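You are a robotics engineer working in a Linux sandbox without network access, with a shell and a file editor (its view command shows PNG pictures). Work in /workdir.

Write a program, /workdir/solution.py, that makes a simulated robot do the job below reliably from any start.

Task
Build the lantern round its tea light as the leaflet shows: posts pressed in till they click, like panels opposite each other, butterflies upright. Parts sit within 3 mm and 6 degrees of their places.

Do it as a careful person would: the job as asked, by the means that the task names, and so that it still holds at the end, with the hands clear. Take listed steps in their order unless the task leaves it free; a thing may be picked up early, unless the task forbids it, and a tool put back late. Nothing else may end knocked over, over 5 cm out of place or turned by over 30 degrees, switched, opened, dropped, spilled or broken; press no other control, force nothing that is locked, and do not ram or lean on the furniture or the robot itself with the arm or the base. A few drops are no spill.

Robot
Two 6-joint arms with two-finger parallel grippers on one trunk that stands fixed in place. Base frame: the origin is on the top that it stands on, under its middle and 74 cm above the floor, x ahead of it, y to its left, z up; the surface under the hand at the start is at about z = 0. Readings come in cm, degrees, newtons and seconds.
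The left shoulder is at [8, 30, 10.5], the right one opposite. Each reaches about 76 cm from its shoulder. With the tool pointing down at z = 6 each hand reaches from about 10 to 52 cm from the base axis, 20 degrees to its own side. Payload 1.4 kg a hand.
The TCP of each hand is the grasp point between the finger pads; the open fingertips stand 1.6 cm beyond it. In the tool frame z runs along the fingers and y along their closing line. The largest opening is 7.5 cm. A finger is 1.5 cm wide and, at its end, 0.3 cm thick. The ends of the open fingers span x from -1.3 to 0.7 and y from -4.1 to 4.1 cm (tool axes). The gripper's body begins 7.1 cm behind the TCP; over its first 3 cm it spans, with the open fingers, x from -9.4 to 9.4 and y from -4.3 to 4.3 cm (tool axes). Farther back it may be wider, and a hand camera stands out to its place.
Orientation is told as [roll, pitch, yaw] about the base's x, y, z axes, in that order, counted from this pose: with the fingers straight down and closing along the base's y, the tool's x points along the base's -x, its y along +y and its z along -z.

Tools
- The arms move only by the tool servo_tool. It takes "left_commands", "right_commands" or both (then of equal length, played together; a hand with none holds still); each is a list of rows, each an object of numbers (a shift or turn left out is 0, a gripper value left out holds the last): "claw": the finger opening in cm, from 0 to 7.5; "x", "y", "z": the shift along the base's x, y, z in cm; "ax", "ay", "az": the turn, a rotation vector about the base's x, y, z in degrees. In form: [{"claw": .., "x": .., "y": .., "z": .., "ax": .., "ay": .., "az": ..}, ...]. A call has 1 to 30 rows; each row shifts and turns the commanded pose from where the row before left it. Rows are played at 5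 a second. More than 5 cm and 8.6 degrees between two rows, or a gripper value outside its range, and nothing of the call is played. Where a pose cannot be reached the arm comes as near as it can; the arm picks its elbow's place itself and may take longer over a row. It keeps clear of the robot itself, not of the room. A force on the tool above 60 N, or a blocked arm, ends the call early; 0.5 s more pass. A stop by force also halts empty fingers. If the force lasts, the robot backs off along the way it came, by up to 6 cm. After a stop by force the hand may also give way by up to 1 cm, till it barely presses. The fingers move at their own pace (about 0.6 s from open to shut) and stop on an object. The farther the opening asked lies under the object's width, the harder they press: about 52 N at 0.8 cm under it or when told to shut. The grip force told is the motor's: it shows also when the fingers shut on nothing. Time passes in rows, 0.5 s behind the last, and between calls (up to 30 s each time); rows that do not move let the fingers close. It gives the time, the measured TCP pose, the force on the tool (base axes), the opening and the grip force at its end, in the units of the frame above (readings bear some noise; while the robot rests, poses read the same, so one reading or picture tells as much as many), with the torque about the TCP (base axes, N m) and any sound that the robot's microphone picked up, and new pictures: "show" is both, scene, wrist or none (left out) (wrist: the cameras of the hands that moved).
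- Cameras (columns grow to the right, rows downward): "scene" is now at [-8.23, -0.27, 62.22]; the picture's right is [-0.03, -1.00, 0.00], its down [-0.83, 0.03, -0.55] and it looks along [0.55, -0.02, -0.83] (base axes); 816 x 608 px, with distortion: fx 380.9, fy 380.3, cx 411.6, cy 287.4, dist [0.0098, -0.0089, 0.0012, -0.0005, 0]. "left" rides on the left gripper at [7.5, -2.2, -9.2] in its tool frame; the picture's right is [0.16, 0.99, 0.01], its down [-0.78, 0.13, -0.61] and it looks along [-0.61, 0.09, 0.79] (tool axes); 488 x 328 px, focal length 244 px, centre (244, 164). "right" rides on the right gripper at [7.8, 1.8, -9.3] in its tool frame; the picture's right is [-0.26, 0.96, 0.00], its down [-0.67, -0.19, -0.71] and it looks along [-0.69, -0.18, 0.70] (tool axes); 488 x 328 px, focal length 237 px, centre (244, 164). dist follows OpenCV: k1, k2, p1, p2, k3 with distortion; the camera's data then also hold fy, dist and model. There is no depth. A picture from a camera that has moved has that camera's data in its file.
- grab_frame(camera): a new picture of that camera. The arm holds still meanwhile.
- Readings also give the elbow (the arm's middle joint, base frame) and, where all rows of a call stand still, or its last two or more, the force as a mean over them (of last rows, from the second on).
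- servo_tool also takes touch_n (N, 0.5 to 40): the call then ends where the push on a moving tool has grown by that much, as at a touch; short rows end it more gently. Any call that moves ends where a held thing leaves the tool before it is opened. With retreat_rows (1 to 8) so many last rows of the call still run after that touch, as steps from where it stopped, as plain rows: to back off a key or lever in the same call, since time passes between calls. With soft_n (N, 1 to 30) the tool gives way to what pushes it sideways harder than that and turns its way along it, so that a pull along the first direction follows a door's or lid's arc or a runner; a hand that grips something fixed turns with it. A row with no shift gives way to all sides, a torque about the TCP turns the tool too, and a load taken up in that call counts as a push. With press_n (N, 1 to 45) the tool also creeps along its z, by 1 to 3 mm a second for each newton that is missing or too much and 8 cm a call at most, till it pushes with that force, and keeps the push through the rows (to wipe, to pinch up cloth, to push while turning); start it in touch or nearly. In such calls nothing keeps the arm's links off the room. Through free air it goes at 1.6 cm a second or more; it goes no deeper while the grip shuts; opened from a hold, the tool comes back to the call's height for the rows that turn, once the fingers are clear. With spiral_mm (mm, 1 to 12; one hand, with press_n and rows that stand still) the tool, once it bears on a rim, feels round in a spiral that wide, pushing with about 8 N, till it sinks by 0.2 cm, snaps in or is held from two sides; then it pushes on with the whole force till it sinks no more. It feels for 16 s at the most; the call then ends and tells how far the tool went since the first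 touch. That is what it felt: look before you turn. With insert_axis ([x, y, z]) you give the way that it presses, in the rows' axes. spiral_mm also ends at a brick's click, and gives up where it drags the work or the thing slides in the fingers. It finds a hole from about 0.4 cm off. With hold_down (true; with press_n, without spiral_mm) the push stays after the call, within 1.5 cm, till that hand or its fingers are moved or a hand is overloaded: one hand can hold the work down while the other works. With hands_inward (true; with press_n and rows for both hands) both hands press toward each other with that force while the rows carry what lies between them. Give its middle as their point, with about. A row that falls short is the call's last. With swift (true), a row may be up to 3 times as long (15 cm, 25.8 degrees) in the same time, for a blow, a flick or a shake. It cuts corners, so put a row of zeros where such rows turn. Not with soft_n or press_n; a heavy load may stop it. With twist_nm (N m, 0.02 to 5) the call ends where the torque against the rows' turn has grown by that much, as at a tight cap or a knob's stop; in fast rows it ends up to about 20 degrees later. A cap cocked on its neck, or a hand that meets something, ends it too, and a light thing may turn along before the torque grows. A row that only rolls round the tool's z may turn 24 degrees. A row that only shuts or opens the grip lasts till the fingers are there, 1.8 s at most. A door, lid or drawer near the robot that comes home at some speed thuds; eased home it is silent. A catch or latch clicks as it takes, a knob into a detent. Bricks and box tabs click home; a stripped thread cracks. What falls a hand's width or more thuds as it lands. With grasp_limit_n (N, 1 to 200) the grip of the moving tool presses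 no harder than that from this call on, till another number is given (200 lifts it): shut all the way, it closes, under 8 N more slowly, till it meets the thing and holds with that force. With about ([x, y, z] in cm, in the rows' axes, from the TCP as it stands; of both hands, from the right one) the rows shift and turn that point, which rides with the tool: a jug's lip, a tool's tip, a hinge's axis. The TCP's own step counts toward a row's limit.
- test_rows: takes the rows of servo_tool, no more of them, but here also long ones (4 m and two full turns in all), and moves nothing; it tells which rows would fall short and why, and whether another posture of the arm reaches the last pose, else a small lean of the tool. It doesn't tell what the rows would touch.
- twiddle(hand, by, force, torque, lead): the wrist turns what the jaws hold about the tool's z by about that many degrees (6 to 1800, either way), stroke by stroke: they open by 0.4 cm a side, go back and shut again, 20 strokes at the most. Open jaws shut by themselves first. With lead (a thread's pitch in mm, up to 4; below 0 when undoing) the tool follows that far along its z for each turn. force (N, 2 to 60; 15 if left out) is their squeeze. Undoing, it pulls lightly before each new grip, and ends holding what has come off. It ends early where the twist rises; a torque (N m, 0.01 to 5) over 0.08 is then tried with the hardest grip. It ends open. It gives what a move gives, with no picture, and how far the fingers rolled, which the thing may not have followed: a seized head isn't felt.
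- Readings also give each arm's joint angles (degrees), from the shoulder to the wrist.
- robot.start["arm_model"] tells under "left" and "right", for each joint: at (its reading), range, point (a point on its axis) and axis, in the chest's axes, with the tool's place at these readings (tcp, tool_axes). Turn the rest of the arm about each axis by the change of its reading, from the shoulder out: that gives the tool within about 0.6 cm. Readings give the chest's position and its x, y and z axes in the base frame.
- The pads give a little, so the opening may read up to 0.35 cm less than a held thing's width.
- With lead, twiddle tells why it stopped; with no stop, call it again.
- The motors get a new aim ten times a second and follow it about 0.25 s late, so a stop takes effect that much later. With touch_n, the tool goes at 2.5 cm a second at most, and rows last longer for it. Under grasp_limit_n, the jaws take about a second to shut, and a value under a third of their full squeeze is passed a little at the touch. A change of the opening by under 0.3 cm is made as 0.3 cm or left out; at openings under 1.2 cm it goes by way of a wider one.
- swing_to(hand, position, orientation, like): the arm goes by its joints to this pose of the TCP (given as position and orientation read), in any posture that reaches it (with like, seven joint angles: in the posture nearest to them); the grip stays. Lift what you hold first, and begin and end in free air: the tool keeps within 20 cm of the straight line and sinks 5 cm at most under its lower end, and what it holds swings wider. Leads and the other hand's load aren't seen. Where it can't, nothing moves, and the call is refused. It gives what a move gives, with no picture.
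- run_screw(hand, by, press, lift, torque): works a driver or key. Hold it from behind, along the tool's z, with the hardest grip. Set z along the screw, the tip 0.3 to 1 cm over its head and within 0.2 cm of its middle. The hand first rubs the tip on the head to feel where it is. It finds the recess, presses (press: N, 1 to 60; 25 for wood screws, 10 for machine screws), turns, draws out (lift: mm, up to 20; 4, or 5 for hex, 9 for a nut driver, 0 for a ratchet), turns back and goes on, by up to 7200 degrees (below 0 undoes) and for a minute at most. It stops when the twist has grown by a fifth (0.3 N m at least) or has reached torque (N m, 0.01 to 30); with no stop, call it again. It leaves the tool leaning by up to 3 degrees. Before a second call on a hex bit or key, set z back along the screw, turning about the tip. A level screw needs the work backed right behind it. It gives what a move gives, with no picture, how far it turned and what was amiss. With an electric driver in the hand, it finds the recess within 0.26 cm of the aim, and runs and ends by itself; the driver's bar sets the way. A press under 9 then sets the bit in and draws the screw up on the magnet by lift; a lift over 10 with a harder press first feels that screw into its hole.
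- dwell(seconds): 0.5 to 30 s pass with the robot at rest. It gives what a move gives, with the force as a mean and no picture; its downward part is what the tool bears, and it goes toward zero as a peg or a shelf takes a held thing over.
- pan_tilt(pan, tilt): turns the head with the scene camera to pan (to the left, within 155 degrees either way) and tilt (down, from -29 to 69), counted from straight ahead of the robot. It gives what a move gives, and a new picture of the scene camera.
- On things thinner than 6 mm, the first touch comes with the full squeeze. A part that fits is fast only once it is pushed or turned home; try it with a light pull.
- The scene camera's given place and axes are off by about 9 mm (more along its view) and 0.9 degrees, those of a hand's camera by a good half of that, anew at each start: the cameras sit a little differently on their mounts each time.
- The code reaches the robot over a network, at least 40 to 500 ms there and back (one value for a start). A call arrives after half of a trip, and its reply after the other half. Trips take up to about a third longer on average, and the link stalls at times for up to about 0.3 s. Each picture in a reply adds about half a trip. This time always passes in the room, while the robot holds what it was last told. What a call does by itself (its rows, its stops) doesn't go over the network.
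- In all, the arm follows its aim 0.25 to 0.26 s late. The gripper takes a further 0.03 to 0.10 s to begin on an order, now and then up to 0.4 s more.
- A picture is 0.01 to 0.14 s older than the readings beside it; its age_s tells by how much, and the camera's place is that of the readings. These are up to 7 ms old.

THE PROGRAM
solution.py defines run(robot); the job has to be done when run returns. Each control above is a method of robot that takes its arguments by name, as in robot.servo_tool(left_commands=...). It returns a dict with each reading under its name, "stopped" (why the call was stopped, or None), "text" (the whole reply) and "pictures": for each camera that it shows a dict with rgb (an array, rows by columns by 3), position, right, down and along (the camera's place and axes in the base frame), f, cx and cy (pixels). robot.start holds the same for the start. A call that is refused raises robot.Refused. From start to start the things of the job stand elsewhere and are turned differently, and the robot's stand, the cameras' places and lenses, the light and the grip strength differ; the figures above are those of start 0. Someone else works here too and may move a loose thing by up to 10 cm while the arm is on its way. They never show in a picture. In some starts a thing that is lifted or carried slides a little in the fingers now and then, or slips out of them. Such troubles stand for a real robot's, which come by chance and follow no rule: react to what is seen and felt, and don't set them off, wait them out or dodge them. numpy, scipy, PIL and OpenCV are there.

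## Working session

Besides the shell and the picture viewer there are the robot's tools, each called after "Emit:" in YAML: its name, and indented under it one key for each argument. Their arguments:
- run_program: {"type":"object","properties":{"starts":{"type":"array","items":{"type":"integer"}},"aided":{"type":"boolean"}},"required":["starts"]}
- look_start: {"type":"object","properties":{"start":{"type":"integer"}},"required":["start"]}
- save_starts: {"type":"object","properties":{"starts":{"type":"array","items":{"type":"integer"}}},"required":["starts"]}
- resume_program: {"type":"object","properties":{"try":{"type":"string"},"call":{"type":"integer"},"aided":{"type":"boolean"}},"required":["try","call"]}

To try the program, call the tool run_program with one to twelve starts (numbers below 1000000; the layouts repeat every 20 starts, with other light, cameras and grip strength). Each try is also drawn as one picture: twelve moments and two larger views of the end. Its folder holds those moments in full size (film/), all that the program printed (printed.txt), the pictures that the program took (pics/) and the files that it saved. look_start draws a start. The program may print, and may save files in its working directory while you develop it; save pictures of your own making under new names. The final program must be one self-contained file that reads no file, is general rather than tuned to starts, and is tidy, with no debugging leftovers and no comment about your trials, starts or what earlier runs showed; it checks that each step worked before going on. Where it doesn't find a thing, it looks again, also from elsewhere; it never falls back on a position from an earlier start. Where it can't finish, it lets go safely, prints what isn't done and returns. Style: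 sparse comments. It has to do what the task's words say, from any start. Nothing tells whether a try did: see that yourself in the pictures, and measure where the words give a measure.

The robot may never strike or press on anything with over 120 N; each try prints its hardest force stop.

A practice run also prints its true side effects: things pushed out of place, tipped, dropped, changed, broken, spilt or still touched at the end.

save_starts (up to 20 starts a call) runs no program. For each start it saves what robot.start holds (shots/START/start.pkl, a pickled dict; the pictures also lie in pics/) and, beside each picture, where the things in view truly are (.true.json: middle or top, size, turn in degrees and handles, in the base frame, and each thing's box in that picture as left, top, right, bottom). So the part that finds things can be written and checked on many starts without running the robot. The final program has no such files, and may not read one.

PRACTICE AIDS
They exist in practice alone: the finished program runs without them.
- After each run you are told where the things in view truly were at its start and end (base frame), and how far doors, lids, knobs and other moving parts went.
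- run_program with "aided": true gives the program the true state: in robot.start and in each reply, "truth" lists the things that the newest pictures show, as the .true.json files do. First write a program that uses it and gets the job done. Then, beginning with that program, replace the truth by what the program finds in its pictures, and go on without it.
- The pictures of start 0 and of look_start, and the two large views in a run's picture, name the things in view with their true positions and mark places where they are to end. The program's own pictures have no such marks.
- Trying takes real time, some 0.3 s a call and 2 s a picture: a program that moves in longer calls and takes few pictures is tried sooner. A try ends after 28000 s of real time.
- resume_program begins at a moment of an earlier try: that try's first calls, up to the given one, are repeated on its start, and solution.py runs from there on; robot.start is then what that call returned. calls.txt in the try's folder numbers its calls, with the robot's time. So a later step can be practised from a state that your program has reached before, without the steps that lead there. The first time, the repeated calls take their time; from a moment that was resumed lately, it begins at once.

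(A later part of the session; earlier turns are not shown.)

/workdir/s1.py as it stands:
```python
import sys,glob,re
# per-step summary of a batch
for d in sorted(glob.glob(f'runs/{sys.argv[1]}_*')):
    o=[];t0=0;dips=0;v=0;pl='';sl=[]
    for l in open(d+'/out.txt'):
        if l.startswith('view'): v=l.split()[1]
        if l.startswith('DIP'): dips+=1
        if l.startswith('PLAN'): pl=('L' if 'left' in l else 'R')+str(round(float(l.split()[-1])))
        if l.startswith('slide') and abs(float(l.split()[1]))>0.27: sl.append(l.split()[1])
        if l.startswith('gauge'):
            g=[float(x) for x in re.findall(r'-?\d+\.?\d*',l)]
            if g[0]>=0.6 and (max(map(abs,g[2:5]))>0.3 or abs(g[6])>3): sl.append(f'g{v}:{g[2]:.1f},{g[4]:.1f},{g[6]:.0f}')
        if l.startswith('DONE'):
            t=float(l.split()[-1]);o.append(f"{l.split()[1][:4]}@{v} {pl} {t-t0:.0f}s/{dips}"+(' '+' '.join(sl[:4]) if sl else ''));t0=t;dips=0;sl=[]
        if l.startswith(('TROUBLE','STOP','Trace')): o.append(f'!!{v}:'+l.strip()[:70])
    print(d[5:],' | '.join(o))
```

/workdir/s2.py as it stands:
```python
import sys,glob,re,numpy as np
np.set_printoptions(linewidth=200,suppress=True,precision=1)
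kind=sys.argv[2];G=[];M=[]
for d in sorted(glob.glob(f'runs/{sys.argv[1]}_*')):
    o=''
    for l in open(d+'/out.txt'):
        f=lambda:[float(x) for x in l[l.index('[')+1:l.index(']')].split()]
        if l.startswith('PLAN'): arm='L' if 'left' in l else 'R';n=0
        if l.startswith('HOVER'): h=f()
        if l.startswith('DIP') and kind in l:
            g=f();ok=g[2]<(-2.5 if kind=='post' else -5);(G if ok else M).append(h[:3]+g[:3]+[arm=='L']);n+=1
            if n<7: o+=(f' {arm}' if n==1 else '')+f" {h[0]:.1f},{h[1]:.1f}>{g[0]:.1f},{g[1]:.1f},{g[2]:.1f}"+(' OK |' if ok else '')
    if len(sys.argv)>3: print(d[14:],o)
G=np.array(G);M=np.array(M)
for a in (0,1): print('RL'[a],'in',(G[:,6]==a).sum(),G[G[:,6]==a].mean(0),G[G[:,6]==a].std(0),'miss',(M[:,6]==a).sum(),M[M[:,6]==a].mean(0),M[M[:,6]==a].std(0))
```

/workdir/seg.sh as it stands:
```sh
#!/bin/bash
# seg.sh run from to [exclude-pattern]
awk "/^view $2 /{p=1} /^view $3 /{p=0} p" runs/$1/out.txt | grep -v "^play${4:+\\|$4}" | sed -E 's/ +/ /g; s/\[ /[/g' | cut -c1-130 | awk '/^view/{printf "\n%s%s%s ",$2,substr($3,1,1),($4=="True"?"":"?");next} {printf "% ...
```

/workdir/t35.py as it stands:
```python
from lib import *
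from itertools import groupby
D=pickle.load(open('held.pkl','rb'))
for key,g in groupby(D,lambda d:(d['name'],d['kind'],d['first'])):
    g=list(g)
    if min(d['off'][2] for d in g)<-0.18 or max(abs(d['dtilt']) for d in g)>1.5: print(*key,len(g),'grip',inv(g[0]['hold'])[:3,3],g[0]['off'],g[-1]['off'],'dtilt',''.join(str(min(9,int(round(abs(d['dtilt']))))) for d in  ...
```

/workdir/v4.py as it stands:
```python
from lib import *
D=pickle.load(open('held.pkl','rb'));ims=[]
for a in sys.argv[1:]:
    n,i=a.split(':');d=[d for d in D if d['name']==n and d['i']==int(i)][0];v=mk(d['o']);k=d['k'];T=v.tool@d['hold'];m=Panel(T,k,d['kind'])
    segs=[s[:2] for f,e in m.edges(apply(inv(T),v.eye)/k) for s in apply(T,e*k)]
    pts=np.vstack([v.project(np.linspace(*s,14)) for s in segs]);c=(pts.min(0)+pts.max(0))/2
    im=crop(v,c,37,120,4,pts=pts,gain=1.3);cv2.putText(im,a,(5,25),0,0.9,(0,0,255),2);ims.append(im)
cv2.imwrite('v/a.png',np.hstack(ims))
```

Emit:
run_program:
  starts: [20,21,23,26,27,29,30,31,32,34,35,39]
  aided: true

```text
start 20: the program ran to its end; ended at 971 s after 509 calls; force stops 0; side effects: none; picture: runs/018_start20/film.png
truly, at the start (base frame, cm): square lantern base middle [24.5, -2.5, 0.9], turned -96.0 degrees; teal butterfly panel middle [24.1, 19.4, 5.1], turned -92.0 degrees; purple flower panel middle [27.9, 19.3, 5.1], turned -92.0 degrees; teal butterfly panel middle [32.1, 19.2, 5.1], turned -92.0 degrees; purple flower panel middle [36.1, 19.0, 5.1], turned -92.0 degrees; white wax tea light middle [24.7, -16.5, 1.8], turned 24.0 degrees; lantern roof middle [31.1, -28.0, 3.7], turned -120.0 degrees; grooved post middle [23.6, 12.6, 5.1], turned 153.0 degrees; grooved post middle [27.6, 12.4, 5.1],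 turned 121.0 degrees; grooved post middle [31.6, 12.3, 5.1], turned -52.0 degrees; grooved post middle [35.7, 12.2, 5.1], turned -61.0 degrees; roof board middle [28.1, -21.5, 0.5], turned -102.0 degrees; panel rack middle [29.8, 16.9, 1.1], turned -92.0 degrees; lantern leaflet middle [57.0, -8.5, 13.1], turned -94.0 degrees; pink napkin middle [27.9, -54.4, 1.5], its own corners [[23.9, -57.2, 0.0], [19.1, -50.8, 0.0], [25.0, -43.2, 0.0], [38.3, -63.8, 0.0]], 32% lying open
truly, at the end (base frame, cm): square lantern base middle [24.5, -2.5, 0.9], turned -95.0 degrees; teal butterfly panel middle [24.1, -6.1, 5.5], turned -5.0 degrees; purple flower panel middle [28.0, -2.8, 5.5], turned -95.0 degrees; teal butterfly panel middle [24.8, 1.0, 5.5], turned -5.0 degrees; purple flower panel middle [20.9, -2.2, 5.5], turned -95.0 degrees; lantern roof middle [24.5, -2.5, 12.0], turned -5.0 degrees; grooved post middle [27.8, -6.5, 5.2], turned 175.0 degrees; grooved post middle [28.4, 0.8, 5.2], turned 176.0 degrees; grooved post middle [21.2, 1.4, 5.2], turned -95.0 degrees; grooved post middle [20.5, -5.8, 5.2], turned 175.0 degrees; pink napkin middle [27.9, -54.4, 1.5], its own corners [[23.9, -57.2, 0.0], [19.1, -50.8, 0.0], [25.0, -43.2, 0.0], [38.3, -63.8, 0.0]], 32% lying open; roof board middle [28.1, -21.5, 0.5], turned -102.0 degrees; panel rack middle [30.0, 16.5, 1.1], turned -89.0 degrees
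The lantern is built.

start 21: the program ran to its end; ended at 1012 s after 585 calls; force stops 0; side effects: none; picture: runs/018_start21/film.png
truly, at the start (base frame, cm): square lantern base middle [20.6, -10.6, 0.5], turned -15.0 degrees; teal butterfly panel middle [11.7, 13.4, 4.7], turned -78.0 degrees; purple flower panel middle [15.7, 14.2, 4.7], turned -78.0 degrees; teal butterfly panel middle [19.6, 15.0, 4.7], turned -78.0 degrees; purple flower panel middle [23.5, 15.8, 4.7], turned -78.0 degrees; white wax tea light middle [22.8, -21.6, 1.3], turned 20.0 degrees; lantern roof middle [33.3, -29.6, 3.2], turned -41.0 degrees; grooved post middle [12.9, 6.6, 4.7], turned -64.0 degrees; grooved post middle [16.8, 7.4, 4.7], turned 140.0 degrees; grooved post middle [20.8, 8.3, 4.7], turned -144.0 degrees; grooved post middle [24.7, 9.1, 4.7], turned 130.0 degrees; roof board middle [27.5, -26.1, 0.1], turned -85.0 degrees; lantern leaflet middle [47.2, -4.5, 11.9], turned -72.0 degrees; panel rack middle [17.9, 12.3, 0.7], turned -78.0 degrees; pink napkin middle [37.7, -57.1, 1.1], its own corners [[34.7, -61.0, -0.4], [28.2, -56.2, -0.4], [31.6, -47.2, -0.4], [50.4, -63.1, -0.4]], 32% lying open
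truly, at the end (base frame, cm): square lantern base middle [20.6, -10.6, 0.5], turned -15.0 degrees; teal butterfly panel middle [24.1, -11.5, 5.1], turned -105.0 degrees; purple flower panel middle [19.8, -14.1, 5.1], turned 165.0 degrees; teal butterfly panel middle [17.1, -9.7, 5.1], turned -105.0 degrees; purple flower panel middle [21.5, -7.0, 5.1], turned -14.0 degrees; lantern roof middle [20.7, -10.7, 11.6], turned 75.0 degrees; grooved post middle [18.0, -6.1, 4.8], turned -105.0 degrees; grooved post middle [16.2, -13.2, 4.8], turned 75.0 degrees; grooved post middle [25.1, -8.0, 4.8], turned -105.0 degrees; grooved post middle [23.2, -15.0, 4.8], turned 165.0 degrees; roof board middle [27.5, -26.1, 0.1], turned -85.0 degrees; pink napkin middle [37.7, -57.1, 1.1], its own corners [[34.7, -61.0, -0.4], [28.2, -56.2, -0.4], [31.6, -47.2, -0.4], [50.4, -63.1, -0.4]], 32% lying open; panel rack middle [17.9, 12.3, 0.7], turned -78.0 degrees
The lantern is built.

start 23: the program ran to its end; ended at 785 s after 434 calls; force stops 0; side effects: none; picture: runs/018_start23/film.png
truly, at the start (base frame, cm): square lantern base middle [22.8, -1.1, 0.4], turned 16.0 degrees; teal butterfly panel middle [18.6, 18.3, 4.6], turned -78.0 degrees; purple flower panel middle [22.6, 19.1, 4.6], turned -78.0 degrees; teal butterfly panel middle [26.5, 19.9, 4.6], turned -78.0 degrees; purple flower panel middle [30.5, 20.7, 4.6], turned -78.0 degrees; white wax tea light middle [38.5, -26.0, 1.2], turned 57.0 degrees; lantern roof middle [35.7, -16.4, 3.1], turned 5.0 degrees; grooved post middle [19.8, 11.4, 4.6], turned -148.0 degrees; grooved post middle [23.7, 12.3, 4.6], turned -155.0 degrees; grooved post middle [27.7, 13.1, 4.6], turned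 179.0 degrees; grooved post middle [31.7, 13.9, 4.6], turned 11.0 degrees; roof board middle [31.8, -22.4, -0.1], turned -80.0 degrees; panel rack middle [24.8, 17.2, 0.5], turned -78.0 degrees; pink napkin middle [44.2, -53.1, 1.0], its own corners [[41.1, -56.9, -0.5], [34.7, -52.1, -0.5], [38.2, -43.2, -0.5], [56.8, -59.1, -0.5]], 32% lying open; lantern leaflet middle [56.1, -4.5, 12.3], turned -82.0 degrees
truly, at the end (base frame, cm): square lantern base middle [22.9, -1.2, 0.4], turned 16.0 degrees; teal butterfly panel middle [23.9, -4.7, 5.0], turned -164.0 degrees; purple flower panel middle [26.4, -0.1, 5.0], turned -74.0 degrees; teal butterfly panel middle [21.8, 2.3, 5.0], turned 16.0 degrees; purple flower panel middle [19.3, -2.1, 5.0], turned -74.0 degrees; lantern roof middle [22.9, -1.1, 11.5], turned 17.0 degrees; grooved post middle [27.4, -3.6, 4.7], turned -163.0 degrees; grooved post middle [20.4, -5.7, 4.7], turned -164.0 degrees; grooved post middle [18.3, 1.3, 4.7], turned 107.0 degrees; grooved post middle [25.3, 3.4, 4.7], turned -74.0 degrees; pink napkin middle [44.2, -53.1, 1.0], its own corners [[41.1, -56.9, -0.5], [34.7, -52.1, -0.5], [38.2, -43.2, -0.5], [56.8, -59.1, -0.5]], 32% lying open; roof board middle [31.8, -22.4, -0.1], turned -80.0 degrees; panel rack middle [24.8, 17.2, 0.5], turned -78.0 degrees
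The lantern is built.

start 26: the program ran to its end; ended at 728 s after 422 calls; force stops 0; side effects: none; picture: runs/018_start26/film.png
truly, at the start (base frame, cm): square lantern base middle [22.6, -3.8, 0.0], turned -51.0 degrees; teal butterfly panel middle [22.4, 16.2, 4.1], turned -103.0 degrees; purple flower panel middle [26.2, 15.3, 4.1], turned -103.0 degrees; teal butterfly panel middle [30.0, 14.4, 4.1], turned -103.0 degrees; purple flower panel middle [33.8, 13.5, 4.1], turned -103.0 degrees; white wax tea light middle [15.8, -15.4, 0.9], turned 29.0 degrees; lantern roof middle [25.7, -18.8, 2.7], turned 25.0 degrees; grooved post middle [21.1, 9.7, 4.1], turned 86.0 degrees; grooved post middle [24.8, 8.8, 4.1], turned 93.0 degrees; grooved post middle [28.6, 7.9, 4.1], turned 140.0 degrees; grooved post middle [32.4, 7.0, 4.1], turned 82.0 degrees; roof board middle [22.7, -18.8, -0.4], turned -87.0 degrees; lantern leaflet middle [48.2, -16.4, 11.8], turned -97.0 degrees; panel rack middle [27.8, 12.7, 0.2], turned -103.0 degrees; pink napkin middle [15.8, -55.1, 0.7], its own corners [[11.4, -57.2, -0.8], [7.7, -50.1, -0.8], [14.7, -43.6, -0.8], [24.6, -66.1, -0.8]], 32% lying open
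truly, at the end (base frame, cm): square lantern base middle [22.6, -3.8, 0.0], turned -51.0 degrees; teal butterfly panel middle [19.8, -6.0, 4.5], turned -50.0 degrees; purple flower panel middle [20.3, -1.1, 4.5], turned -141.0 degrees; teal butterfly panel middle [25.3, -1.6, 4.5], turned -51.0 degrees; purple flower panel middle [24.8, -6.5, 4.5], turned -141.0 degrees; lantern roof middle [22.5, -3.9, 10.8], turned 39.0 degrees; grooved post middle [27.5, -4.3, 4.2], turned 129.0 degrees; grooved post middle [22.1, -8.8, 4.2], turned 129.0 degrees; grooved post middle [17.6, -3.3, 4.2], turned 130.0 degrees; grooved post middle [23.1, 1.1, 4.2], turned 39.0 degrees; pink napkin middle [15.8, -55.1, 0.7], its own corners [[11.4, -57.2, -0.8], [7.7, -50.1, -0.8], [14.7, -43.6, -0.8], [24.6, -66.1, -0.8]], 32% lying open; roof board middle [22.7, -18.8, -0.4], turned -87.0 degrees; panel rack middle [27.8, 12.6, 0.2], turned -103.0 degrees; lantern leaflet middle [48.2, -16.4, 11.8], turned -97.0 degrees
The lantern is built.

start 27: the program ran to its end; ended at 785 s after 396 calls; force stops 0; side effects: none; picture: runs/018_start27/film.png
truly, at the start (base frame, cm): square lantern base middle [30.5, -13.5, 0.6], turned 11.0 degrees; teal butterfly panel middle [29.1, 10.3, 4.7], turned -114.0 degrees; purple flower panel middle [32.7, 8.7, 4.7], turned -114.0 degrees; teal butterfly panel middle [36.2, 7.1, 4.7], turned -114.0 degrees; purple flower panel middle [39.8, 5.5, 4.7], turned -114.0 degrees; white wax tea light middle [23.4, -27.6, 1.4], turned -126.0 degrees; lantern roof middle [34.0, -30.5, 3.3], turned -141.0 degrees; grooved post middle [26.2, 4.2, 4.7], turned 130.0 degrees; grooved post middle [29.8, 2.6, 4.7], turned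 -154.0 degrees; grooved post middle [33.3, 1.1, 4.7], turned -83.0 degrees; grooved post middle [36.9, -0.5, 4.7], turned 36.0 degrees; roof board middle [29.0, -29.6, 0.2], turned -99.0 degrees; lantern leaflet middle [58.2, -15.1, 12.1], turned -92.0 degrees; panel rack middle [33.4, 6.0, 0.8], turned -114.0 degrees; pink napkin middle [26.6, -64.2, 1.2], its own corners [[22.4, -66.7, -0.3], [18.0, -60.0, -0.3], [24.4, -52.8, -0.3], [36.3, -74.3, -0.3]], 32% lying open
truly, at the end (base frame, cm): square lantern base middle [30.5, -13.5, 0.6], turned 12.0 degrees; purple flower panel middle [29.8, -10.1, 5.1], turned -168.0 degrees; teal butterfly panel middle [27.0, -14.2, 5.1], turned -78.0 degrees; purple flower panel middle [31.3, -17.0, 5.1], turned -168.0 degrees; lantern roof middle [30.5, -13.5, 11.4], turned -168.0 degrees; grooved post middle [27.8, -17.7, 4.8], turned 102.0 degrees; grooved post middle [33.3, -9.3, 4.8], turned -79.0 degrees; grooved post middle [26.3, -10.8, 4.8], turned 12.0 degrees; roof board middle [29.0, -29.6, 0.2], turned -99.0 degrees; pink napkin middle [26.6, -64.2, 1.2], its own corners [[22.4, -66.7, -0.3], [18.0, -60.0, -0.3], [24.4, -52.8, -0.3], [36.3, -74.3, -0.3]], 32% lying open; panel rack middle [33.3, 6.0, 0.8], turned -113.0 degrees; lantern leaflet middle [58.2, -15.1, 12.1], turned -92.0 degrees
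The lantern is built.

start 29: the program ran to its end; ended at 785 s after 432 calls; force stops 0; side effects: none; picture: runs/018_start29/film.png
truly, at the start (base frame, cm): square lantern base middle [26.3, -6.1, 0.4], turned -13.0 degrees; teal butterfly panel middle [27.8, 15.9, 4.8], turned -107.0 degrees; purple flower panel middle [31.8, 14.7, 4.8], turned -107.0 degrees; teal butterfly panel middle [35.9, 13.5, 4.8], turned -107.0 degrees; purple flower panel middle [39.9, 12.3, 4.8], turned -107.0 degrees; white wax tea light middle [27.1, -25.8, 1.4], turned 37.0 degrees; lantern roof middle [35.6, -21.8, 3.4], turned -171.0 degrees; grooved post middle [25.5, 9.1, 4.8], turned 19.0 degrees; grooved post middle [29.5, 7.9, 4.8], turned 106.0 degrees; grooved post middle [33.6, 6.7, 4.8], turned -149.0 degrees; grooved post middle [37.6, 5.5, 4.8], turned -152.0 degrees; roof board middle [30.0, -22.5, 0.0], turned -91.0 degrees; panel rack middle [32.9, 11.9, 0.5], turned -107.0 degrees; lantern leaflet middle [55.1, 4.9, 11.9], turned -89.0 degrees; pink napkin middle [30.0, -57.4, 0.9], its own corners [[26.0, -60.2, -0.6], [21.2, -53.7, -0.6], [27.2, -46.1, -0.6], [40.3, -66.9, -0.6]], 32% lying open
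truly, at the end (base frame, cm): square lantern base middle [26.4, -5.9, 0.4], turned -14.0 degrees; teal butterfly panel middle [30.1, -6.8, 5.2], turned -104.0 degrees; purple flower panel middle [27.3, -2.3, 5.2], turned 166.0 degrees; teal butterfly panel middle [22.8, -5.1, 5.2], turned -104.0 degrees; purple flower panel middle [25.6, -9.6, 5.2], turned 166.0 degrees; white wax tea light middle [26.4, -6.0, 1.7], turned -36.0 degrees; lantern roof middle [26.5, -5.9, 12.0], turned -104.0 degrees; grooved post middle [29.2, -10.5, 4.9], turned 77.0 degrees; grooved post middle [31.0, -3.1, 4.9], turned 167.0 degrees; grooved post middle [21.8, -8.7, 4.9], turned 166.0 degrees; grooved post middle [23.6, -1.4, 4.9], turned 167.0 degrees; pink napkin middle [30.0, -57.4, 0.9], its own corners [[26.0, -60.2, -0.6], [21.2, -53.7, -0.6], [27.2, -46.1, -0.6], [40.3, -66.9, -0.6]], 32% lying open; roof board middle [30.0, -22.5, 0.0], turned -91.0 degrees; panel rack middle [33.1, 11.9, 0.5], turned -107.0 degrees
The lantern is built.

start 30: the program ran to its end; ended at 2078 s after 1168 calls; force stops 0; side effects: none; picture: runs/018_start30/film.png
truly, at the start (base frame, cm): square lantern base middle [29.3, 1.1, 0.4], turned 151.0 degrees; teal butterfly panel middle [26.0, 23.6, 4.5], turned -101.0 degrees; purple flower panel middle [29.8, 22.9, 4.5], turned -101.0 degrees; teal butterfly panel middle [33.6, 22.2, 4.5], turned -101.0 degrees; purple flower panel middle [37.4, 21.4, 4.5], turned -101.0 degrees; white wax tea light middle [20.4, -18.6, 1.2], turned 54.0 degrees; lantern roof middle [34.2, -23.1, 2.9], turned -94.0 degrees; grooved post middle [24.5, 17.1, 4.5], turned 160.0 degrees; grooved post middle [28.3, 16.4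, 4.5], turned -48.0 degrees; grooved post middle [32.2, 15.6, 4.5], turned 44.0 degrees; grooved post middle [36.0, 14.9, 4.5], turned 88.0 degrees; panel rack middle [31.1, 20.4, 0.5], turned -101.0 degrees; roof board middle [28.0, -18.6, 0.0], turned -90.0 degrees; pink napkin middle [26.6, -49.9, 1.0], its own corners [[22.5, -52.5, -0.5], [18.0, -45.9, -0.5], [24.2, -38.6, -0.5], [36.6, -59.7, -0.5]], 32% lying open; lantern leaflet middle [53.4, 2.2, 11.8], turned -87.0 degrees
truly, at the end (base frame, cm): square lantern base middle [29.3, 1.1, 0.4], turned 151.0 degrees; teal butterfly panel middle [32.4, -0.6, 4.8], turned -119.0 degrees; purple flower panel middle [27.6, -1.9, 4.8], turned -29.0 degrees; teal butterfly panel middle [26.1, 2.8, 4.8], turned -119.0 degrees; purple flower panel middle [30.9, 4.3, 4.8], turned -29.0 degrees; lantern roof middle [29.3, 1.2, 11.1], turned -29.0 degrees; grooved post middle [30.7, -3.6, 4.5], turned 151.0 degrees; grooved post middle [27.9, 5.9, 4.5], turned 62.0 degrees; grooved post middle [24.5, -0.3, 4.5], turned 61.0 degrees; grooved post middle [34.1, 2.5, 4.5], turned 62.0 degrees; pink napkin middle [26.6, -49.9, 1.0], its own corners [[22.5, -52.5, -0.5], [18.0, -45.9, -0.5], [24.2, -38.6, -0.5], [36.6, -59.7, -0.5]], 32% lying open; panel rack middle [31.1, 20.4, 0.5], turned -101.0 degrees; roof board middle [28.0, -18.6, 0.0], turned -90.0 degrees
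The lantern is built.

start 31: the program ran to its end; ended at 815 s after 467 calls; force stops 0; side effects: none; picture: runs/018_start31/film.png
truly, at the start (base frame, cm): square lantern base middle [29.4, -3.9, 0.9], turned -25.0 degrees; teal butterfly panel middle [12.6, 14.7, 5.2], turned -80.0 degrees; purple flower panel middle [16.6, 15.4, 5.2], turned -80.0 degrees; teal butterfly panel middle [20.7, 16.1, 5.2], turned -80.0 degrees; purple flower panel middle [24.7, 16.8, 5.2], turned -80.0 degrees; white wax tea light middle [22.4, -32.1, 1.7], turned 43.0 degrees; lantern roof middle [32.9, -26.4, 3.7], turned -142.0 degrees; grooved post middle [13.6, 7.7, 5.2], turned -31.0 degrees; grooved post middle [17.6, 8.4, 5.2], turned 176.0 degrees; grooved post middle [21.7, 9.1, 5.2], turned 139.0 degrees; grooved post middle [25.7, 9.8, 5.2], turned -84.0 degrees; roof board middle [27.2, -25.2, 0.5], turned -67.0 degrees; pink napkin middle [35.1, -54.6, 1.5], its own corners [[32.0, -58.3, 0.0], [25.7, -53.4, 0.0], [29.4, -44.5, 0.0], [47.6, -61.0, 0.0]], 32% lying open; panel rack middle [18.8, 13.4, 1.1], turned -80.0 degrees; lantern leaflet middle [48.6, 0.1, 12.8], turned -69.0 degrees
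truly, at the end (base frame, cm): square lantern base middle [29.4, -3.8, 0.9], turned -26.0 degrees; teal butterfly panel middle [32.7, -5.4, 5.6], turned -116.0 degrees; purple flower panel middle [27.8, -7.2, 5.6], turned -26.0 degrees; teal butterfly panel middle [26.0, -2.2, 5.6], turned -115.0 degrees; purple flower panel middle [31.0, -0.5, 5.6], turned -26.0 degrees; lantern roof middle [29.4, -3.8, 12.2], turned -116.0 degrees; grooved post middle [34.3, -2.1, 5.3], turned -26.0 degrees; grooved post middle [31.1, -8.8, 5.3], turned 155.0 degrees; grooved post middle [27.6, 1.1, 5.3], turned 154.0 degrees; grooved post middle [24.4, -5.6, 5.3], turned -115.0 degrees; pink napkin middle [35.1, -54.6, 1.5], its own corners [[32.0, -58.3, 0.0], [25.7, -53.4, 0.0], [29.4, -44.5, 0.0], [47.6, -61.0, 0.0]], 32% lying open; roof board middle [27.2, -25.2, 0.5], turned -67.0 degrees; panel rack middle [18.8, 13.4, 1.1], turned -80.0 degrees
The lantern is built.

start 32: the program ran to its end; ended at 753 s after 445 calls; force stops 0; side effects: none; picture: runs/018_start32/film.png
truly, at the start (base frame, cm): square lantern base middle [27.0, -9.3, 0.6], turned 72.0 degrees; teal butterfly panel middle [24.3, 10.4, 4.9], turned -95.0 degrees; purple flower panel middle [28.3, 10.1, 4.9], turned -95.0 degrees; teal butterfly panel middle [32.6, 9.7, 4.9], turned -95.0 degrees; purple flower panel middle [36.5, 9.3, 4.9], turned -95.0 degrees; white wax tea light middle [27.7, -22.5, 1.6], turned 101.0 degrees; lantern roof middle [38.4, -30.1, 3.6], turned 89.0 degrees; grooved post middle [23.6, 3.5, 4.9], turned -116.0 degrees; grooved post middle [27.7, 3.1, 4.9], turned -30.0 degrees; grooved post middle [31.8, 2.7, 4.9], turned 71.0 degrees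; grooved post middle [35.8, 2.3, 4.9], turned 22.0 degrees; roof board middle [33.7, -25.3, 0.3], turned -76.0 degrees; panel rack middle [30.1, 7.6, 0.8], turned -95.0 degrees; lantern leaflet middle [57.7, -5.7, 12.2], turned -72.0 degrees; pink napkin middle [40.2, -60.7, 1.2], its own corners [[36.7, -64.1, -0.3], [30.9, -58.6, -0.3], [35.3, -50.1, -0.3], [52.0, -68.1, -0.3]], 32% lying open
truly, at the end (base frame, cm): square lantern base middle [27.0, -9.3, 0.6], turned 72.0 degrees; teal butterfly panel middle [23.5, -8.2, 5.3], turned -108.0 degrees; purple flower panel middle [28.2, -5.8, 5.3], turned 162.0 degrees; lantern roof middle [27.0, -9.3, 11.9], turned 162.0 degrees; grooved post middle [24.7, -4.6, 5.0], turned -18.0 degrees; grooved post middle [22.4, -11.7, 5.0], turned 162.0 degrees; roof board middle [33.7, -25.3, 0.3], turned -76.0 degrees; pink napkin middle [40.2, -60.7, 1.2], its own corners [[36.7, -64.1, -0.3], [30.9, -58.6, -0.3], [35.3, -50.1, -0.3], [52.0, -68.1, -0.3]], 32% lying open; panel rack middle [30.1, 7.5, 0.8], turned -95.0 degrees
The lantern is built.

start 34: the program ran to its end; ended at 894 s after 513 calls; force stops 0; side effects: none; picture: runs/018_start34/film.png
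truly, at the start (base frame, cm): square lantern base middle [28.0, -4.9, 0.0], turned 11.0 degrees; teal butterfly panel middle [16.3, 11.3, 4.2], turned -75.0 degrees; purple flower panel middle [20.0, 12.3, 4.2], turned -75.0 degrees; teal butterfly panel middle [23.9, 13.3, 4.2], turned -75.0 degrees; purple flower panel middle [27.8, 14.4, 4.2], turned -75.0 degrees; white wax tea light middle [28.0, -17.4, 1.0], turned 94.0 degrees; lantern roof middle [38.8, -16.1, 2.5], turned -48.0 degrees; grooved post middle [18.1, 4.6, 4.2], turned -23.0 degrees; grooved post middle [22.0, 5.6, 4.2], turned 159.0 degrees; grooved post middle [25.9, 6.7, 4.2], turned 67.0 degrees; grooved post middle [29.8, 7.7, 4.2], turned 118.0 degrees; roof board middle [31.8, -21.3, -0.4], turned -95.0 degrees; panel rack middle [22.8, 10.6, 0.1], turned -75.0 degrees; pink napkin middle [39.0, -56.2, 0.6], its own corners [[35.8, -59.9, -0.9], [29.5, -55.0, -0.9], [33.3, -46.1, -0.9], [51.5, -62.6, -0.9]], 32% lying open; lantern leaflet middle [54.5, -1.2, 11.7], turned -83.0 degrees
truly, at the end (base frame, cm): square lantern base middle [28.0, -5.0, 0.0], turned 11.0 degrees; teal butterfly panel middle [27.3, -1.4, 4.6], turned -169.0 degrees; purple flower panel middle [31.6, -4.2, 4.6], turned -79.0 degrees; teal butterfly panel middle [28.7, -8.6, 4.6], turned -169.0 degrees; purple flower panel middle [24.4, -5.7, 4.6], turned -79.0 degrees; lantern roof middle [28.1, -5.0, 11.1], turned -79.0 degrees; grooved post middle [32.3, -7.8, 4.3], turned -169.0 degrees; grooved post middle [25.2, -9.3, 4.3], turned 11.0 degrees; grooved post middle [23.8, -2.1, 4.3], turned 102.0 degrees; grooved post middle [30.9, -0.7, 4.3], turned 100.0 degrees; pink napkin middle [39.0, -56.2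, 0.6], its own corners [[35.8, -59.9, -0.9], [29.5, -55.0, -0.9], [33.3, -46.1, -0.9], [51.5, -62.6, -0.9]], 32% lying open; roof board middle [31.8, -21.3, -0.4], turned -95.0 degrees; panel rack middle [22.8, 10.6, 0.1], turned -75.0 degrees
The lantern is built.

start 35: the program ran to its end; ended at 775 s after 446 calls; force stops 0; side effects: none; picture: runs/018_start35/film.png
truly, at the start (base frame, cm): square lantern base middle [28.2, -2.7, 0.3], turned -92.0 degrees; teal butterfly panel middle [18.0, 12.5, 4.5], turned -78.0 degrees; purple flower panel middle [21.9, 13.4, 4.5], turned -78.0 degrees; teal butterfly panel middle [25.8, 14.2, 4.5], turned -78.0 degrees; purple flower panel middle [29.7, 15.0, 4.5], turned -78.0 degrees; white wax tea light middle [19.9, -21.6, 1.2], turned 4.0 degrees; lantern roof middle [22.1, -33.4, 2.8], turned 17.0 degrees; grooved post middle [19.2, 5.8, 4.5], turned 175.0 degrees; grooved post middle [23.1, 6.6, 4.5], turned -68.0 degrees; grooved post middle [27.0, 7.5, 4.5], turned 50.0 degrees; grooved post middle [30.9, 8.3, 4.5], turned 174.0 degrees; roof board middle [26.7, -25.4, -0.1], turned -87.0 degrees; lantern leaflet middle [50.1, -9.0, 12.5], turned -86.0 degrees; panel rack middle [24.1, 11.5, 0.5], turned -78.0 degrees; pink napkin middle [34.0, -57.8, 0.9], its own corners [[30.6, -61.2, -0.6], [24.7, -55.7, -0.6], [29.2, -47.2, -0.6], [45.9, -65.3, -0.6]], 32% lying open
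truly, at the end (base frame, cm): square lantern base middle [28.2, -2.7, 0.3], turned -92.0 degrees; teal butterfly panel middle [28.1, -6.3, 4.9], turned 178.0 degrees; purple flower panel middle [31.8, -2.8, 4.9], turned -91.0 degrees; teal butterfly panel middle [28.2, 1.0, 4.9], turned -2.0 degrees; purple flower panel middle [24.6, -2.6, 4.9], turned -92.0 degrees; lantern roof middle [28.2, -2.6, 11.3], turned 88.0 degrees; grooved post middle [31.9, 0.9, 4.6], turned 178.0 degrees; grooved post middle [31.7, -6.4, 4.6], turned -91.0 degrees; grooved post middle [24.7, 1.0, 4.6], turned -1.0 degrees; grooved post middle [24.5, -6.2, 4.6], turned -91.0 degrees; pink napkin middle [34.0, -57.8, 0.9], its own corners [[30.6, -61.2, -0.6], [24.7, -55.7, -0.6], [29.2, -47.2, -0.6], [45.9, -65.3, -0.6]], 32% lying open; roof board middle [26.7, -25.4, -0.1], turned -87.0 degrees; panel rack middle [24.5, 11.7, 0.5], turned -78.0 degrees; lantern leaflet middle [50.1, -9.0, 12.5], turned -86.0 degrees
The lantern is built.

start 39: the program ran to its end; ended at 768 s after 397 calls; force stops 0; side effects: none; picture: runs/018_start39/film.png
truly, at the start (base frame, cm): square lantern base middle [25.6, -2.0, 0.1], turned 131.0 degrees; teal butterfly panel middle [23.1, 17.2, 4.3], turned -104.0 degrees; purple flower panel middle [26.9, 16.3, 4.3], turned -104.0 degrees; teal butterfly panel middle [30.7, 15.4, 4.3], turned -104.0 degrees; purple flower panel middle [34.6, 14.4, 4.3], turned -104.0 degrees; white wax tea light middle [18.2, -26.8, 1.0], turned 145.0 degrees; lantern roof middle [28.8, -24.0, 2.9], turned 83.0 degrees; grooved post middle [21.3, 10.7, 4.3], turned 98.0 degrees; grooved post middle [25.1, 9.8, 4.3], turned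 78.0 degrees; grooved post middle [28.9, 8.9, 4.3], turned -176.0 degrees; grooved post middle [32.7, 7.9, 4.3], turned -74.0 degrees; lantern leaflet middle [49.9, -9.0, 12.3], turned -91.0 degrees; roof board middle [25.5, -23.7, -0.3], turned -97.0 degrees; panel rack middle [28.1, 13.7, 0.3], turned -104.0 degrees; pink napkin middle [21.5, -56.6, 0.8], its own corners [[17.3, -59.1, -0.8], [13.0, -52.3, -0.8], [19.4, -45.2, -0.8], [31.2, -66.8, -0.8]], 32% lying open
truly, at the end (base frame, cm): square lantern base middle [25.7, -2.0, 0.1], turned 131.0 degrees; teal butterfly panel middle [27.9, -4.8, 4.6], turned -140.0 degrees; purple flower panel middle [23.0, -4.4, 4.6], turned -49.0 degrees; teal butterfly panel middle [23.3, 0.6, 4.6], turned -139.0 degrees; purple flower panel middle [28.3, 0.3, 4.6], turned -50.0 degrees; white wax tea light middle [25.7, -2.1, 1.3], turned -52.0 degrees; lantern roof middle [25.7, -2.1, 11.0], turned 131.0 degrees; grooved post middle [26.0, 3.0, 4.3], turned 130.0 degrees; grooved post middle [30.7, -2.4, 4.3], turned 40.0 degrees; grooved post middle [25.3, -7.1, 4.3], turned 130.0 degrees; grooved post middle [20.6, -1.7, 4.3], turned -49.0 degrees; pink napkin middle [21.5, -56.6, 0.8], its own corners [[17.3, -59.1, -0.8], [13.0, -52.3, -0.8], [19.4, -45.2, -0.8], [31.2, -66.8, -0.8]], 32% lying open; roof board middle [25.5, -23.7, -0.3], turned -97.0 degrees; panel rack middle [28.1, 13.7, 0.3], turned -104.0 degrees; lantern leaflet middle [49.9, -9.0, 12.3], turned -91.0 degrees
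The lantern is built.
```

```bash
cd /workdir; cp -r src src_v4; python3 s1.py 018; python3 s2.py 018 post; python3 s2.py 018 panel; df -h /workdir | tail -1
```

```text
018_start20 tea@21 R3 137s/1 | post@32 R15 81s/1 | post@48 L15 127s/2 | post@62 L15 171s/2 | post@73 L15 68s/1 | teal@82 L22 88s/1 | teal@90 L16 70s/1 | purp@99 L16 71s/1 | purp@107 L16 72s/1 | roof@119 R10 77s/1
018_start21 tea@18 R3 91s/1 | post@31 R15 133s/2 | post@43 R15 88s/2 | post@57 R15 171s/2 | post@68 R15 80s/2 | teal@76 R22 103s/1 | teal@84 R16 65s/1 | purp@97 L22 101s/1 | purp@107 R22 116s/1 | roof@119 R10 55s/1
018_start23 tea@18 R3 84s/1 | post@27 R15 60s/1 | post@37 R22 68s/1 | post@49 L15 83s/1 | post@57 L15 50s/1 | teal@69 L22 124s/1 | teal@77 R22 82s/1 | purp@86 L16 100s/1 | purp@94 L16 70s/1 | roof@105 R10 56s/1
018_start26 tea@20 R3 85s/1 g14:0.0,-0.0,-4 | post@28 R15 57s/1 | post@36 R22 55s/1 | post@48 L15 81s/1 | post@57 L15 58s/1 | teal@65 L16 90s/1 | teal@73 L10 64s/1 | purp@81 L16 54s/1 | purp@90 R22 109s/1 | roof@104 R10 65s/1
018_start27 tea@17 R3 84s/1 | post@25 R15 63s/1 | post@35 R15 72s/2 0.36 | post@45 R22 70s/1 0.35 | post@61 R15 103s/1 0.39 -0.38 0.38 -0.38 | teal@71 R22 104s/1 | teal@80 R22 86s/1 | purp@88 R22 70s/1 | purp@96 R22 65s/1 | roof@108 R10 61s/1
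018_start29 tea@17 R3 83s/1 | post@28 R22 76s/1 | post@36 R22 71s/1 | post@44 R22 60s/1 | post@56 L15 80s/1 | teal@64 L22 97s/1 | teal@73 R22 110s/1 | purp@81 R29 61s/1 | purp@89 R36 78s/1 | roof@103 R10 63s/1
018_start30 !!10:TROUBLE the tea light is no longer where it was | tea@23 R3 123s/1 g18:0.0,0.0,-4 | post@35 L15 87s/1 | post@45 L15 69s/1 | post@53 L15 74s/1 | post@67 L15 187s/2 | teal@76 L16 112s/1 | !!138:TROUBLE the teal panel does not go in | teal@165 L22 1113s/19 g82:0.3,-0.4,-0 g115:-0.1,-0.7,0 g154:-0.1,-0.5,-0 | purp@173 L16 101s/1 | purp@184 L16 133s/1 | roof@196 R18 70s/1
018_start31 tea@18 R3 83s/1 | post@26 R15 46s/1 | post@34 R15 53s/1 | post@46 L15 77s/1 | post@55 L15 56s/1 | teal@66 L22 93s/1 | teal@75 R22 74s/1 g70:0.1,-0.7,-0 | purp@87 L22 183s/1 | purp@97 L22 90s/1 | roof@108 R18 52s/1
018_start32 tea@17 R3 73s/1 | post@26 R15 51s/1 | post@35 R15 79s/1 | post@43 R15 63s/1 | post@51 R15 58s/1 | teal@59 R16 97s/1 | teal@67 R22 62s/1 | purp@77 R16 119s/1 | purp@85 R22 76s/1 | roof@101 R10 68s/1
018_start34 !!10:TROUBLE the tea light is no longer where it was | tea@21 R3 96s/1 | post@34 R15 145s/2 | post@44 R15 75s/2 | post@53 R15 69s/1 | post@63 R15 64s/1 | teal@73 R16 104s/1 | teal@83 R16 70s/1 | purp@95 L16 91s/1 | purp@105 L16 115s/1 | roof@116 R10 56s/1
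018_start35 tea@18 R3 88s/1 g14:0.0,0.1,-3 | post@26 R15 64s/1 | post@35 R15 59s/1 | post@47 R22 86s/1 1.7 -1.61 | post@60 L15 95s/1 | teal@68 L22 69s/1 | teal@76 R16 86s/1 g75:0.4,-0.3,0 | purp@84 R16 60s/1 | purp@92 L16 81s/1 | roof@102 R10 78s/1
018_start39 tea@18 R3 87s/1 | post@30 L15 86s/1 -0.82 | post@39 L22 65s/1 | post@47 L15 55s/1 | post@56 L15 58s/1 | teal@64 L22 83s/1 | teal@73 R16 94s/1 | purp@83 L16 94s/1 g77:0.1,-0.4,-0 | purp@92 L16 77s/1 | roof@104 R10 60s/1
R in 29 [ 0.1  0.1  2.3 -0.  -0.1 -7.   0. ] [0.6 0.3 0.6 0.5 0.4 1.2 0. ] miss 7 [-0.1 -0.1  2.8 -1.1 -0.3 -0.6  0. ] [0.4 0.3 0.4 0.4 0.9 0.3 0. ]
L in 19 [-0.  -0.   2.2 -0.   0.1 -6.4  1. ] [0.6 0.4 0.7 0.4 0.2 1.5 0. ] miss 3 [-0.2 -0.1  3.1 -1.  -0.4 -0.7  1. ] [0.1 0.2 0.3 0.1 0.4 0.2 0. ]
R in 22 [ -0.4  -0.1   3.    0.2   0.2 -10.9   0. ] [0.3 0.5 0.4 0.8 0.4 1.4 0. ] miss 0 [nan nan nan nan nan nan nan] [nan nan nan nan nan nan nan]
L in 33 [-0.1  0.1  2.8  0.6  0.1 -8.6  1. ] [0.5 0.5 0.7 1.  0.5 2.  0. ] miss 11 [-0.1 -0.4  2.4  0.2 -0.5 -3.3  1. ] [0.7 1.  0.8 0.8 0.9 1.1 0. ]
/dev/vda        252G  5.8G   76G   8% //workdir/s2.py:15: RuntimeWarning: Mean of empty slice.
  for a in (0,1): print('RL'[a],'in',(G[:,6]==a).sum(),G[G[:,6]==a].mean(0),G[G[:,6]==a].std(0),'miss',(M[:,6]==a).sum(),M[M[:,6]==a].mean(0),M[M[:,6]==a].std(0))
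numpy/_core/_methods.py:136: RuntimeWarning: invalid value encountered in divide
  ret = um.true_divide(
numpy/_core/_methods.py:222: RuntimeWarning: Degrees of freedom <= 0 for slice
  ret = _var(a, axis=axis, dtype=dtype, out=out, ddof=ddof,
numpy/_core/_methods.py:180: RuntimeWarning: invalid value encountered in divide
  arrmean = um.true_divide(arrmean, div, out=arrmean,
numpy/_core/_methods.py:211: RuntimeWarning: invalid value encountered in divide
  ret = um.true_divide(
```

```bash
cd /workdir; ls -d src*; ./seg.sh 018_start30 77 112 'track' | cut -c1-330
```

```text
src
src_v1
src_v2
src_v3
src_v4

77l spot teal panel 0.69 0.94 65 [0.29 -0.11 -0. 0.51 2.87 0.56]; PLAN teal panel 3.34 left [-0.42 0. -2.83] 22.0; 
78l spot teal panel 0.21 0.93 90 [-0.05 0.01 -0. 0.19 0.85 -0.28]; 
79l at [0. -0.01 0.04 -0.03 0.28 -0.23]; 
80l gauge 0.63 113 [-0.04 0. 0.11 -0.18 0.08 0.36]; 
81l gauge 0.65 114 [0.05 -0.02 -0.14 0.29 -0.1 0.15]; 
82l gauge 0.68 117 [0.31 0.06 -0.41 0.05 -0.07 -0.21]; 
83l gauge 0.65 113 [-0. 0.01 -0.04 -0.01 -0.07 0.09]; HOVER True [-0.02 -0.37 2.7 -2.74 0.79 0.81]; 
84l gauge 0.6 96 [0.02 -0. 0.11 0.02 0.04 -0.07]; DIP teal panel 0 [0.15 -0.59 -4.81 -15.9 4.97 -0.09] [-1.6 1. 0.5]; 
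85l gauge 0.63 111 [-0.02 -0. -0.09 0. -0.03 0.08]; HOVER True [-0.02 -0. 1.53 -1.71 0.84 -1.3 ]; 
86l gauge 0.59 94 [0.02 0. 0.07 -0.01 0.03 -0.11]; DIP teal panel 1 [0.12 -0.25 -4.88 -12.03 4.3 -2.11] [-0.2 -0.6 0.5]; 
87l gauge 0.7 123 [0. -0. -0.11 0.07 -0.07 0.14]; 
88l gauge 0.68 119 [-0.01 -0. 0.03 -0.01 0.02 -0. ]; HOVER True [-1.09 0.08 2.67 -0.86 3.48 1.33]; 
89l gauge 0.65 102 [0.02 -0. 0.12 -0.04 0.04 -0.12]; DIP teal panel 2 [-1.05 -0.15 -4.7 -13.38 7.85 0.62] [-1. 2.6 -1.2]; 
90l gauge 0.62 108 [-0.04 -0. -0.05 -0.04 0.06 -0.21]; 
91l gauge 0.67 118 [0.01 0.01 -0.03 0.03 -0.11 0.23]; 
92l gauge 0.69 121 [0.01 -0. -0.01 0.02 0.02 0.08]; 
93l gauge 0.68 119 [0. 0. -0.05 0.02 -0.02 0.01]; HOVER True [-0.34 0.37 2.12 -2.99 -1.02 0. ]; 
94l gauge 0.66 106 [0.02 -0.01 0.05 0.02 0.04 -0.2 ]; DIP teal panel 3 [-0.27 0.07 -5.47 -14.54 2.72 -1.55] [1.2 0.4 1. ]; lower 6.22 7.87 [2. -2. 8.3]; 
95l gauge 0.69 120 [-0.02 0.01 -0.01 -0.08 -0. 0.22]; HOVER True [0.34 -0.61 2.56 -3.19 -3.68 1.18]; 
96l gauge 0.61 97 [0.02 -0.01 0.07 0.01 0.04 -0.21]; DIP teal panel 4 [0.31 -0.9 -4.72 -14.53 0.52 -0.1 ] [-1.2 0.4 -0.5]; 
97l gauge 0.67 118 [-0.04 -0.01 -0.13 0.14 -0.01 0.15]; 
98l gauge 0.71 125 [0.01 0.02 0.05 -0.09 -0.02 0.14]; 
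99l gauge 0.67 118 [0.01 -0. 0.03 0. 0.01 -0.09]; HOVER True [-1.24 0.18 2.83 0.34 0.09 1.53]; 
100l gauge 0.66 105 [0.02 0. 0.05 -0.03 0.01 -0.11]; DIP teal panel 5 [-1.04 -0.18 -5.06 -12.03 3.75 0.16] [-0.3 0.7 2.5]; lower 6.26 7.93 [2.7 -1.3 7.7]; 
101l gauge 0.62 110 [-0.04 -0. -0.15 -0.19 0.02 -0.21]; 
102l gauge 0.64 112 [-0.03 0.01 -0.02 -0.07 -0.04 0.28]; 
103l gauge 0.65 114 [0.2 0.03 -0.3 0.14 -0.03 -0.13]; 
104l gauge 0.69 122 [-0.02 0. 0.04 -0.02 -0.04 0.18]; HOVER True [0.91 0.26 2.82 0.28 0.74 0.35]; 
105l gauge 0.65 101 [0.04 -0. 0.07 0.03 0.02 -0.27]; DIP teal panel 6 [1.31 -0.17 -6.16 -13.43 4.63 -2.43] [-0.6 -0.1 0.7]; lower 6.17 7.81 [2.2 -1.7 8.1]; 
106l gauge 0.66 118 [-0.07 -0.01 -0.27 0.09 0.01 0.24]; 
107l gauge 0.69 121 [0.03 0.01 0.2 -0.1 0.01 -0.05]; HOVER True [-0.31 -0.88 3.63 -4.33 0.52 -0.24]; 
108l gauge 0.62 96 [0.04 0. 0.06 -0. -0.02 -0.16]; DIP teal panel 7 [0.21 -1.17 -6.42 -19.82 5.11 -1.71] [-2.3 2.7 -0.4]; lower 6.15 7.78 [2.2 -1.3 9.5]; 
109l gauge 0.69 121 [-0.05 0. -0.05 -0.1 -0.02 0.09]; 
110l gauge 0.64 113 [0.02 0. -0.04 0.03 0.01 -0.01]; 
111l gauge 0.64 113 [-0. -0. -0. 0.05 -0.02 0.1 ]; 
```

```bash
cd /workdir && cat a8.py; python3 a8.py 018_start30 79 104 panel | cut -c1-200
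```

```text
from lib import *
# usage: a8.py run i j name : held part, estimate against truth
L=pickle.load(open(f'runs/{sys.argv[1]}/log.pkl','rb'));name=sys.argv[4] if len(sys.argv)>4 else 'post';h={'post':4.8,'panel':4.125,'roof':2.68,'light':0.75}[name];b=None
for i in range(int(sys.argv[3])):
    o=L[i]
    if 'q' not in o: continue
    b=([t for t in o['truth'] if t['name'].endswith('base')]+[b])[0]
    if i<int(sys.argv[2]): continue
    v=mk(o);T=v.tool@L[min(i+1,len(L)-1)]['hold'];lan=[t for t in o['things'] if t[0]=='Lantern'][0]
    ps=sorted([t for t in o['truth'] if name in t['name']],key=lambda t:norm(np.array(t['centre'])-b['centre']+lan[2][:3,3]-apply(T,-Z*h)))
    if not ps: continue
    p=ps[0];true=np.array(p['centre'])-np.r_[b['centre'][:2],b['foot_top_z'][0]]
    print(i,o['q'].round(1),'err',apply(T,-Z*h*lan[3])-lan[2][:3,3]-true,'tilt %.1f'%np.degrees(np.arccos(T[2,2])),p['tilt'],'foot %.1f'%(p['foot_top_z'][0]-b['foot_top_z'][0]))
79 [ 13.3 -10.6 129.2  62.5  71.2 -88.5] err [-0.48 -0.15 -0.16] tilt 3.9 4 foot 1.1
80 [57.3  0.8 85.1 69.9 94.3  4.7] err [-0.1  -0.18  0.04] tilt 0.9 1 foot 15.7
81 [ 48.   26.3  61.3  81.9  72.2 -70.6] err [ 0.13 -0.   -0.11] tilt 0.6 1 foot 11.9
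82 [ 47.8  26.2  65.5  78.9  72.2 -71.2] err [-0.16 -0.37 -0.5 ] tilt 0.3 1 foot 10.1
83 [ 47.6  26.1  64.5  80.1  71.9 -71.4] err [-0.11 -0.34 -0.56] tilt 0.3 1 foot 10.5
84 [ 47.6  27.5  64.4  80.2  71.9 -71.4] err [-0.16 -0.29 -0.42] tilt 1.7 2 foot 9.7
85 [ 47.7  26.1  64.9  79.8  72.  -71.6] err [-0.08 -0.36 -0.48] tilt 0.2 1 foot 10.4
86 [ 47.7  27.1  65.   79.7  71.9 -71.5] err [-0.15 -0.4  -0.42] tilt 1.3 2 foot 9.7
87 [ 47.6  26.3  64.6  79.9  72.  -71.6] err [-0.15 -0.31 -0.51] tilt 0.1 1 foot 10.4
88 [ 47.6  26.   64.7  80.   72.2 -71.4] err [-0.12 -0.38 -0.47] tilt 0.4 1 foot 10.5
89 [ 47.6  27.3  64.7  79.9  72.3 -71.4] err [-0.1  -0.34 -0.41] tilt 1.6 2 foot 9.6
90 [57.9  0.7 85.  69.6 94.9  5.3] err [ 0.16 -0.32 -0.48] tilt 0.1 0 foot 15.9
91 [ 47.8  26.7  59.5  83.9  72.  -71.2] err [-0.04 -0.26 -0.44] tilt 0.3 0 foot 12.3
92 [ 47.4  26.3  64.4  80.2  72.  -71.6] err [-0.09 -0.4  -0.47] tilt 0.3 1 foot 10.5
93 [ 47.4  26.2  64.5  80.1  71.8 -71.6] err [-0.11 -0.32 -0.52] tilt 0.3 1 foot 10.5
94 [ 47.3  27.5  64.5  80.1  71.7 -71.7] err [-0.08 -0.38 -0.48] tilt 1.5 2 foot 9.7
95 [ 47.3  25.9  65.   79.8  71.5 -71.6] err [-0.12 -0.32 -0.48] tilt 0.5 1 foot 10.5
96 [ 47.5  27.   65.2  79.7  71.6 -71.4] err [-0.11 -0.38 -0.41] tilt 1.5 2 foot 9.7
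97 [ 47.5  26.   65.2  79.7  72.  -71.6] err [-0.1  -0.28 -0.58] tilt 0.2 1 foot 10.4
98 [ 47.5  25.6  65.2  79.4  71.6 -71.7] err [-0.14 -0.38 -0.5 ] tilt 0.4 0 foot 10.6
99 [ 47.5  25.7  65.2  79.6  71.9 -71.6] err [-0.11 -0.33 -0.45] tilt 0.0 1 foot 10.5
100 [ 47.5  27.   65.3  79.6  71.9 -71.5] err [-0.08 -0.41 -0.44] tilt 1.3 2 foot 9.7
101 [57.8  1.  85.  69.5 94.9  5.3] err [ 0.21 -0.35 -0.38] tilt 0.2 0 foot 15.5
102 [ 48.   26.6  60.4  82.8  72.1 -70.7] err [-0.   -0.2  -0.35] tilt 0.2 0 foot 11.8
103 [ 47.4  25.6  64.9  79.7  71.8 -71.5] err [-0.19 -0.46 -0.72] tilt 0.3 0 foot 10.5
```

```bash
cd /workdir && python3 t32.py > /dev/null; python3 t35.py | grep "^18"; python3 v4.py 18s30:80 18s30:82 18s30:84 18s35:75 18s30:70
```

```text
18s20 teal 86 4 grip [-0.39  0.   -1.82] [ 0.08 -0.12 -0.24] [-0.07 -0.01 -0.23] dtilt 1100
18s27 tea 12 4 grip [-0.05  0.    0.78] [ 0.03 -0.08 -0.14] [ 0.06 -0.03 -0.14] dtilt 0002
18s30 teal 80 85 grip [-0.43  0.   -2.87] [-0.15  0.08  0.07] [-0.02 -0.01 -1.49] dtilt 0011011100000000000110000010000000002122
18s31 teal 70 5 grip [-0.43  0.   -2.8 ] [ 0.02 -0.21 -0.66] [ 0.08 -0.05 -0.64] dtilt 11111
18s39 post 26 4 grip [-0.43  0.   -2.54] [ 0.1   0.2  -0.98] [ 0.13 -0.08 -0.94] dtilt 1000
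18s39 purple 77 6 grip [-0.34  0.   -1.68] [-0.12  0.03 -0.47] [ 0.07  0.02 -0.52] dtilt 010002Traceback (most recent call last):
  File "/workdir/v4.py", line 4, in <module>
    n,i=a.split(':');d=[d for d in D if d['name']==n and d['i']==int(i)][0];v=mk(d['o']);k=d['k'];T=v.tool@d['hold'];m=Panel(T,k,d['kind'])
                       ~~~~~~~~~~~~~~~~~~~~~~~~~~~~~~~~~~~~~~~~~~~~~~~~~^^^
IndexError: list index out of range
```

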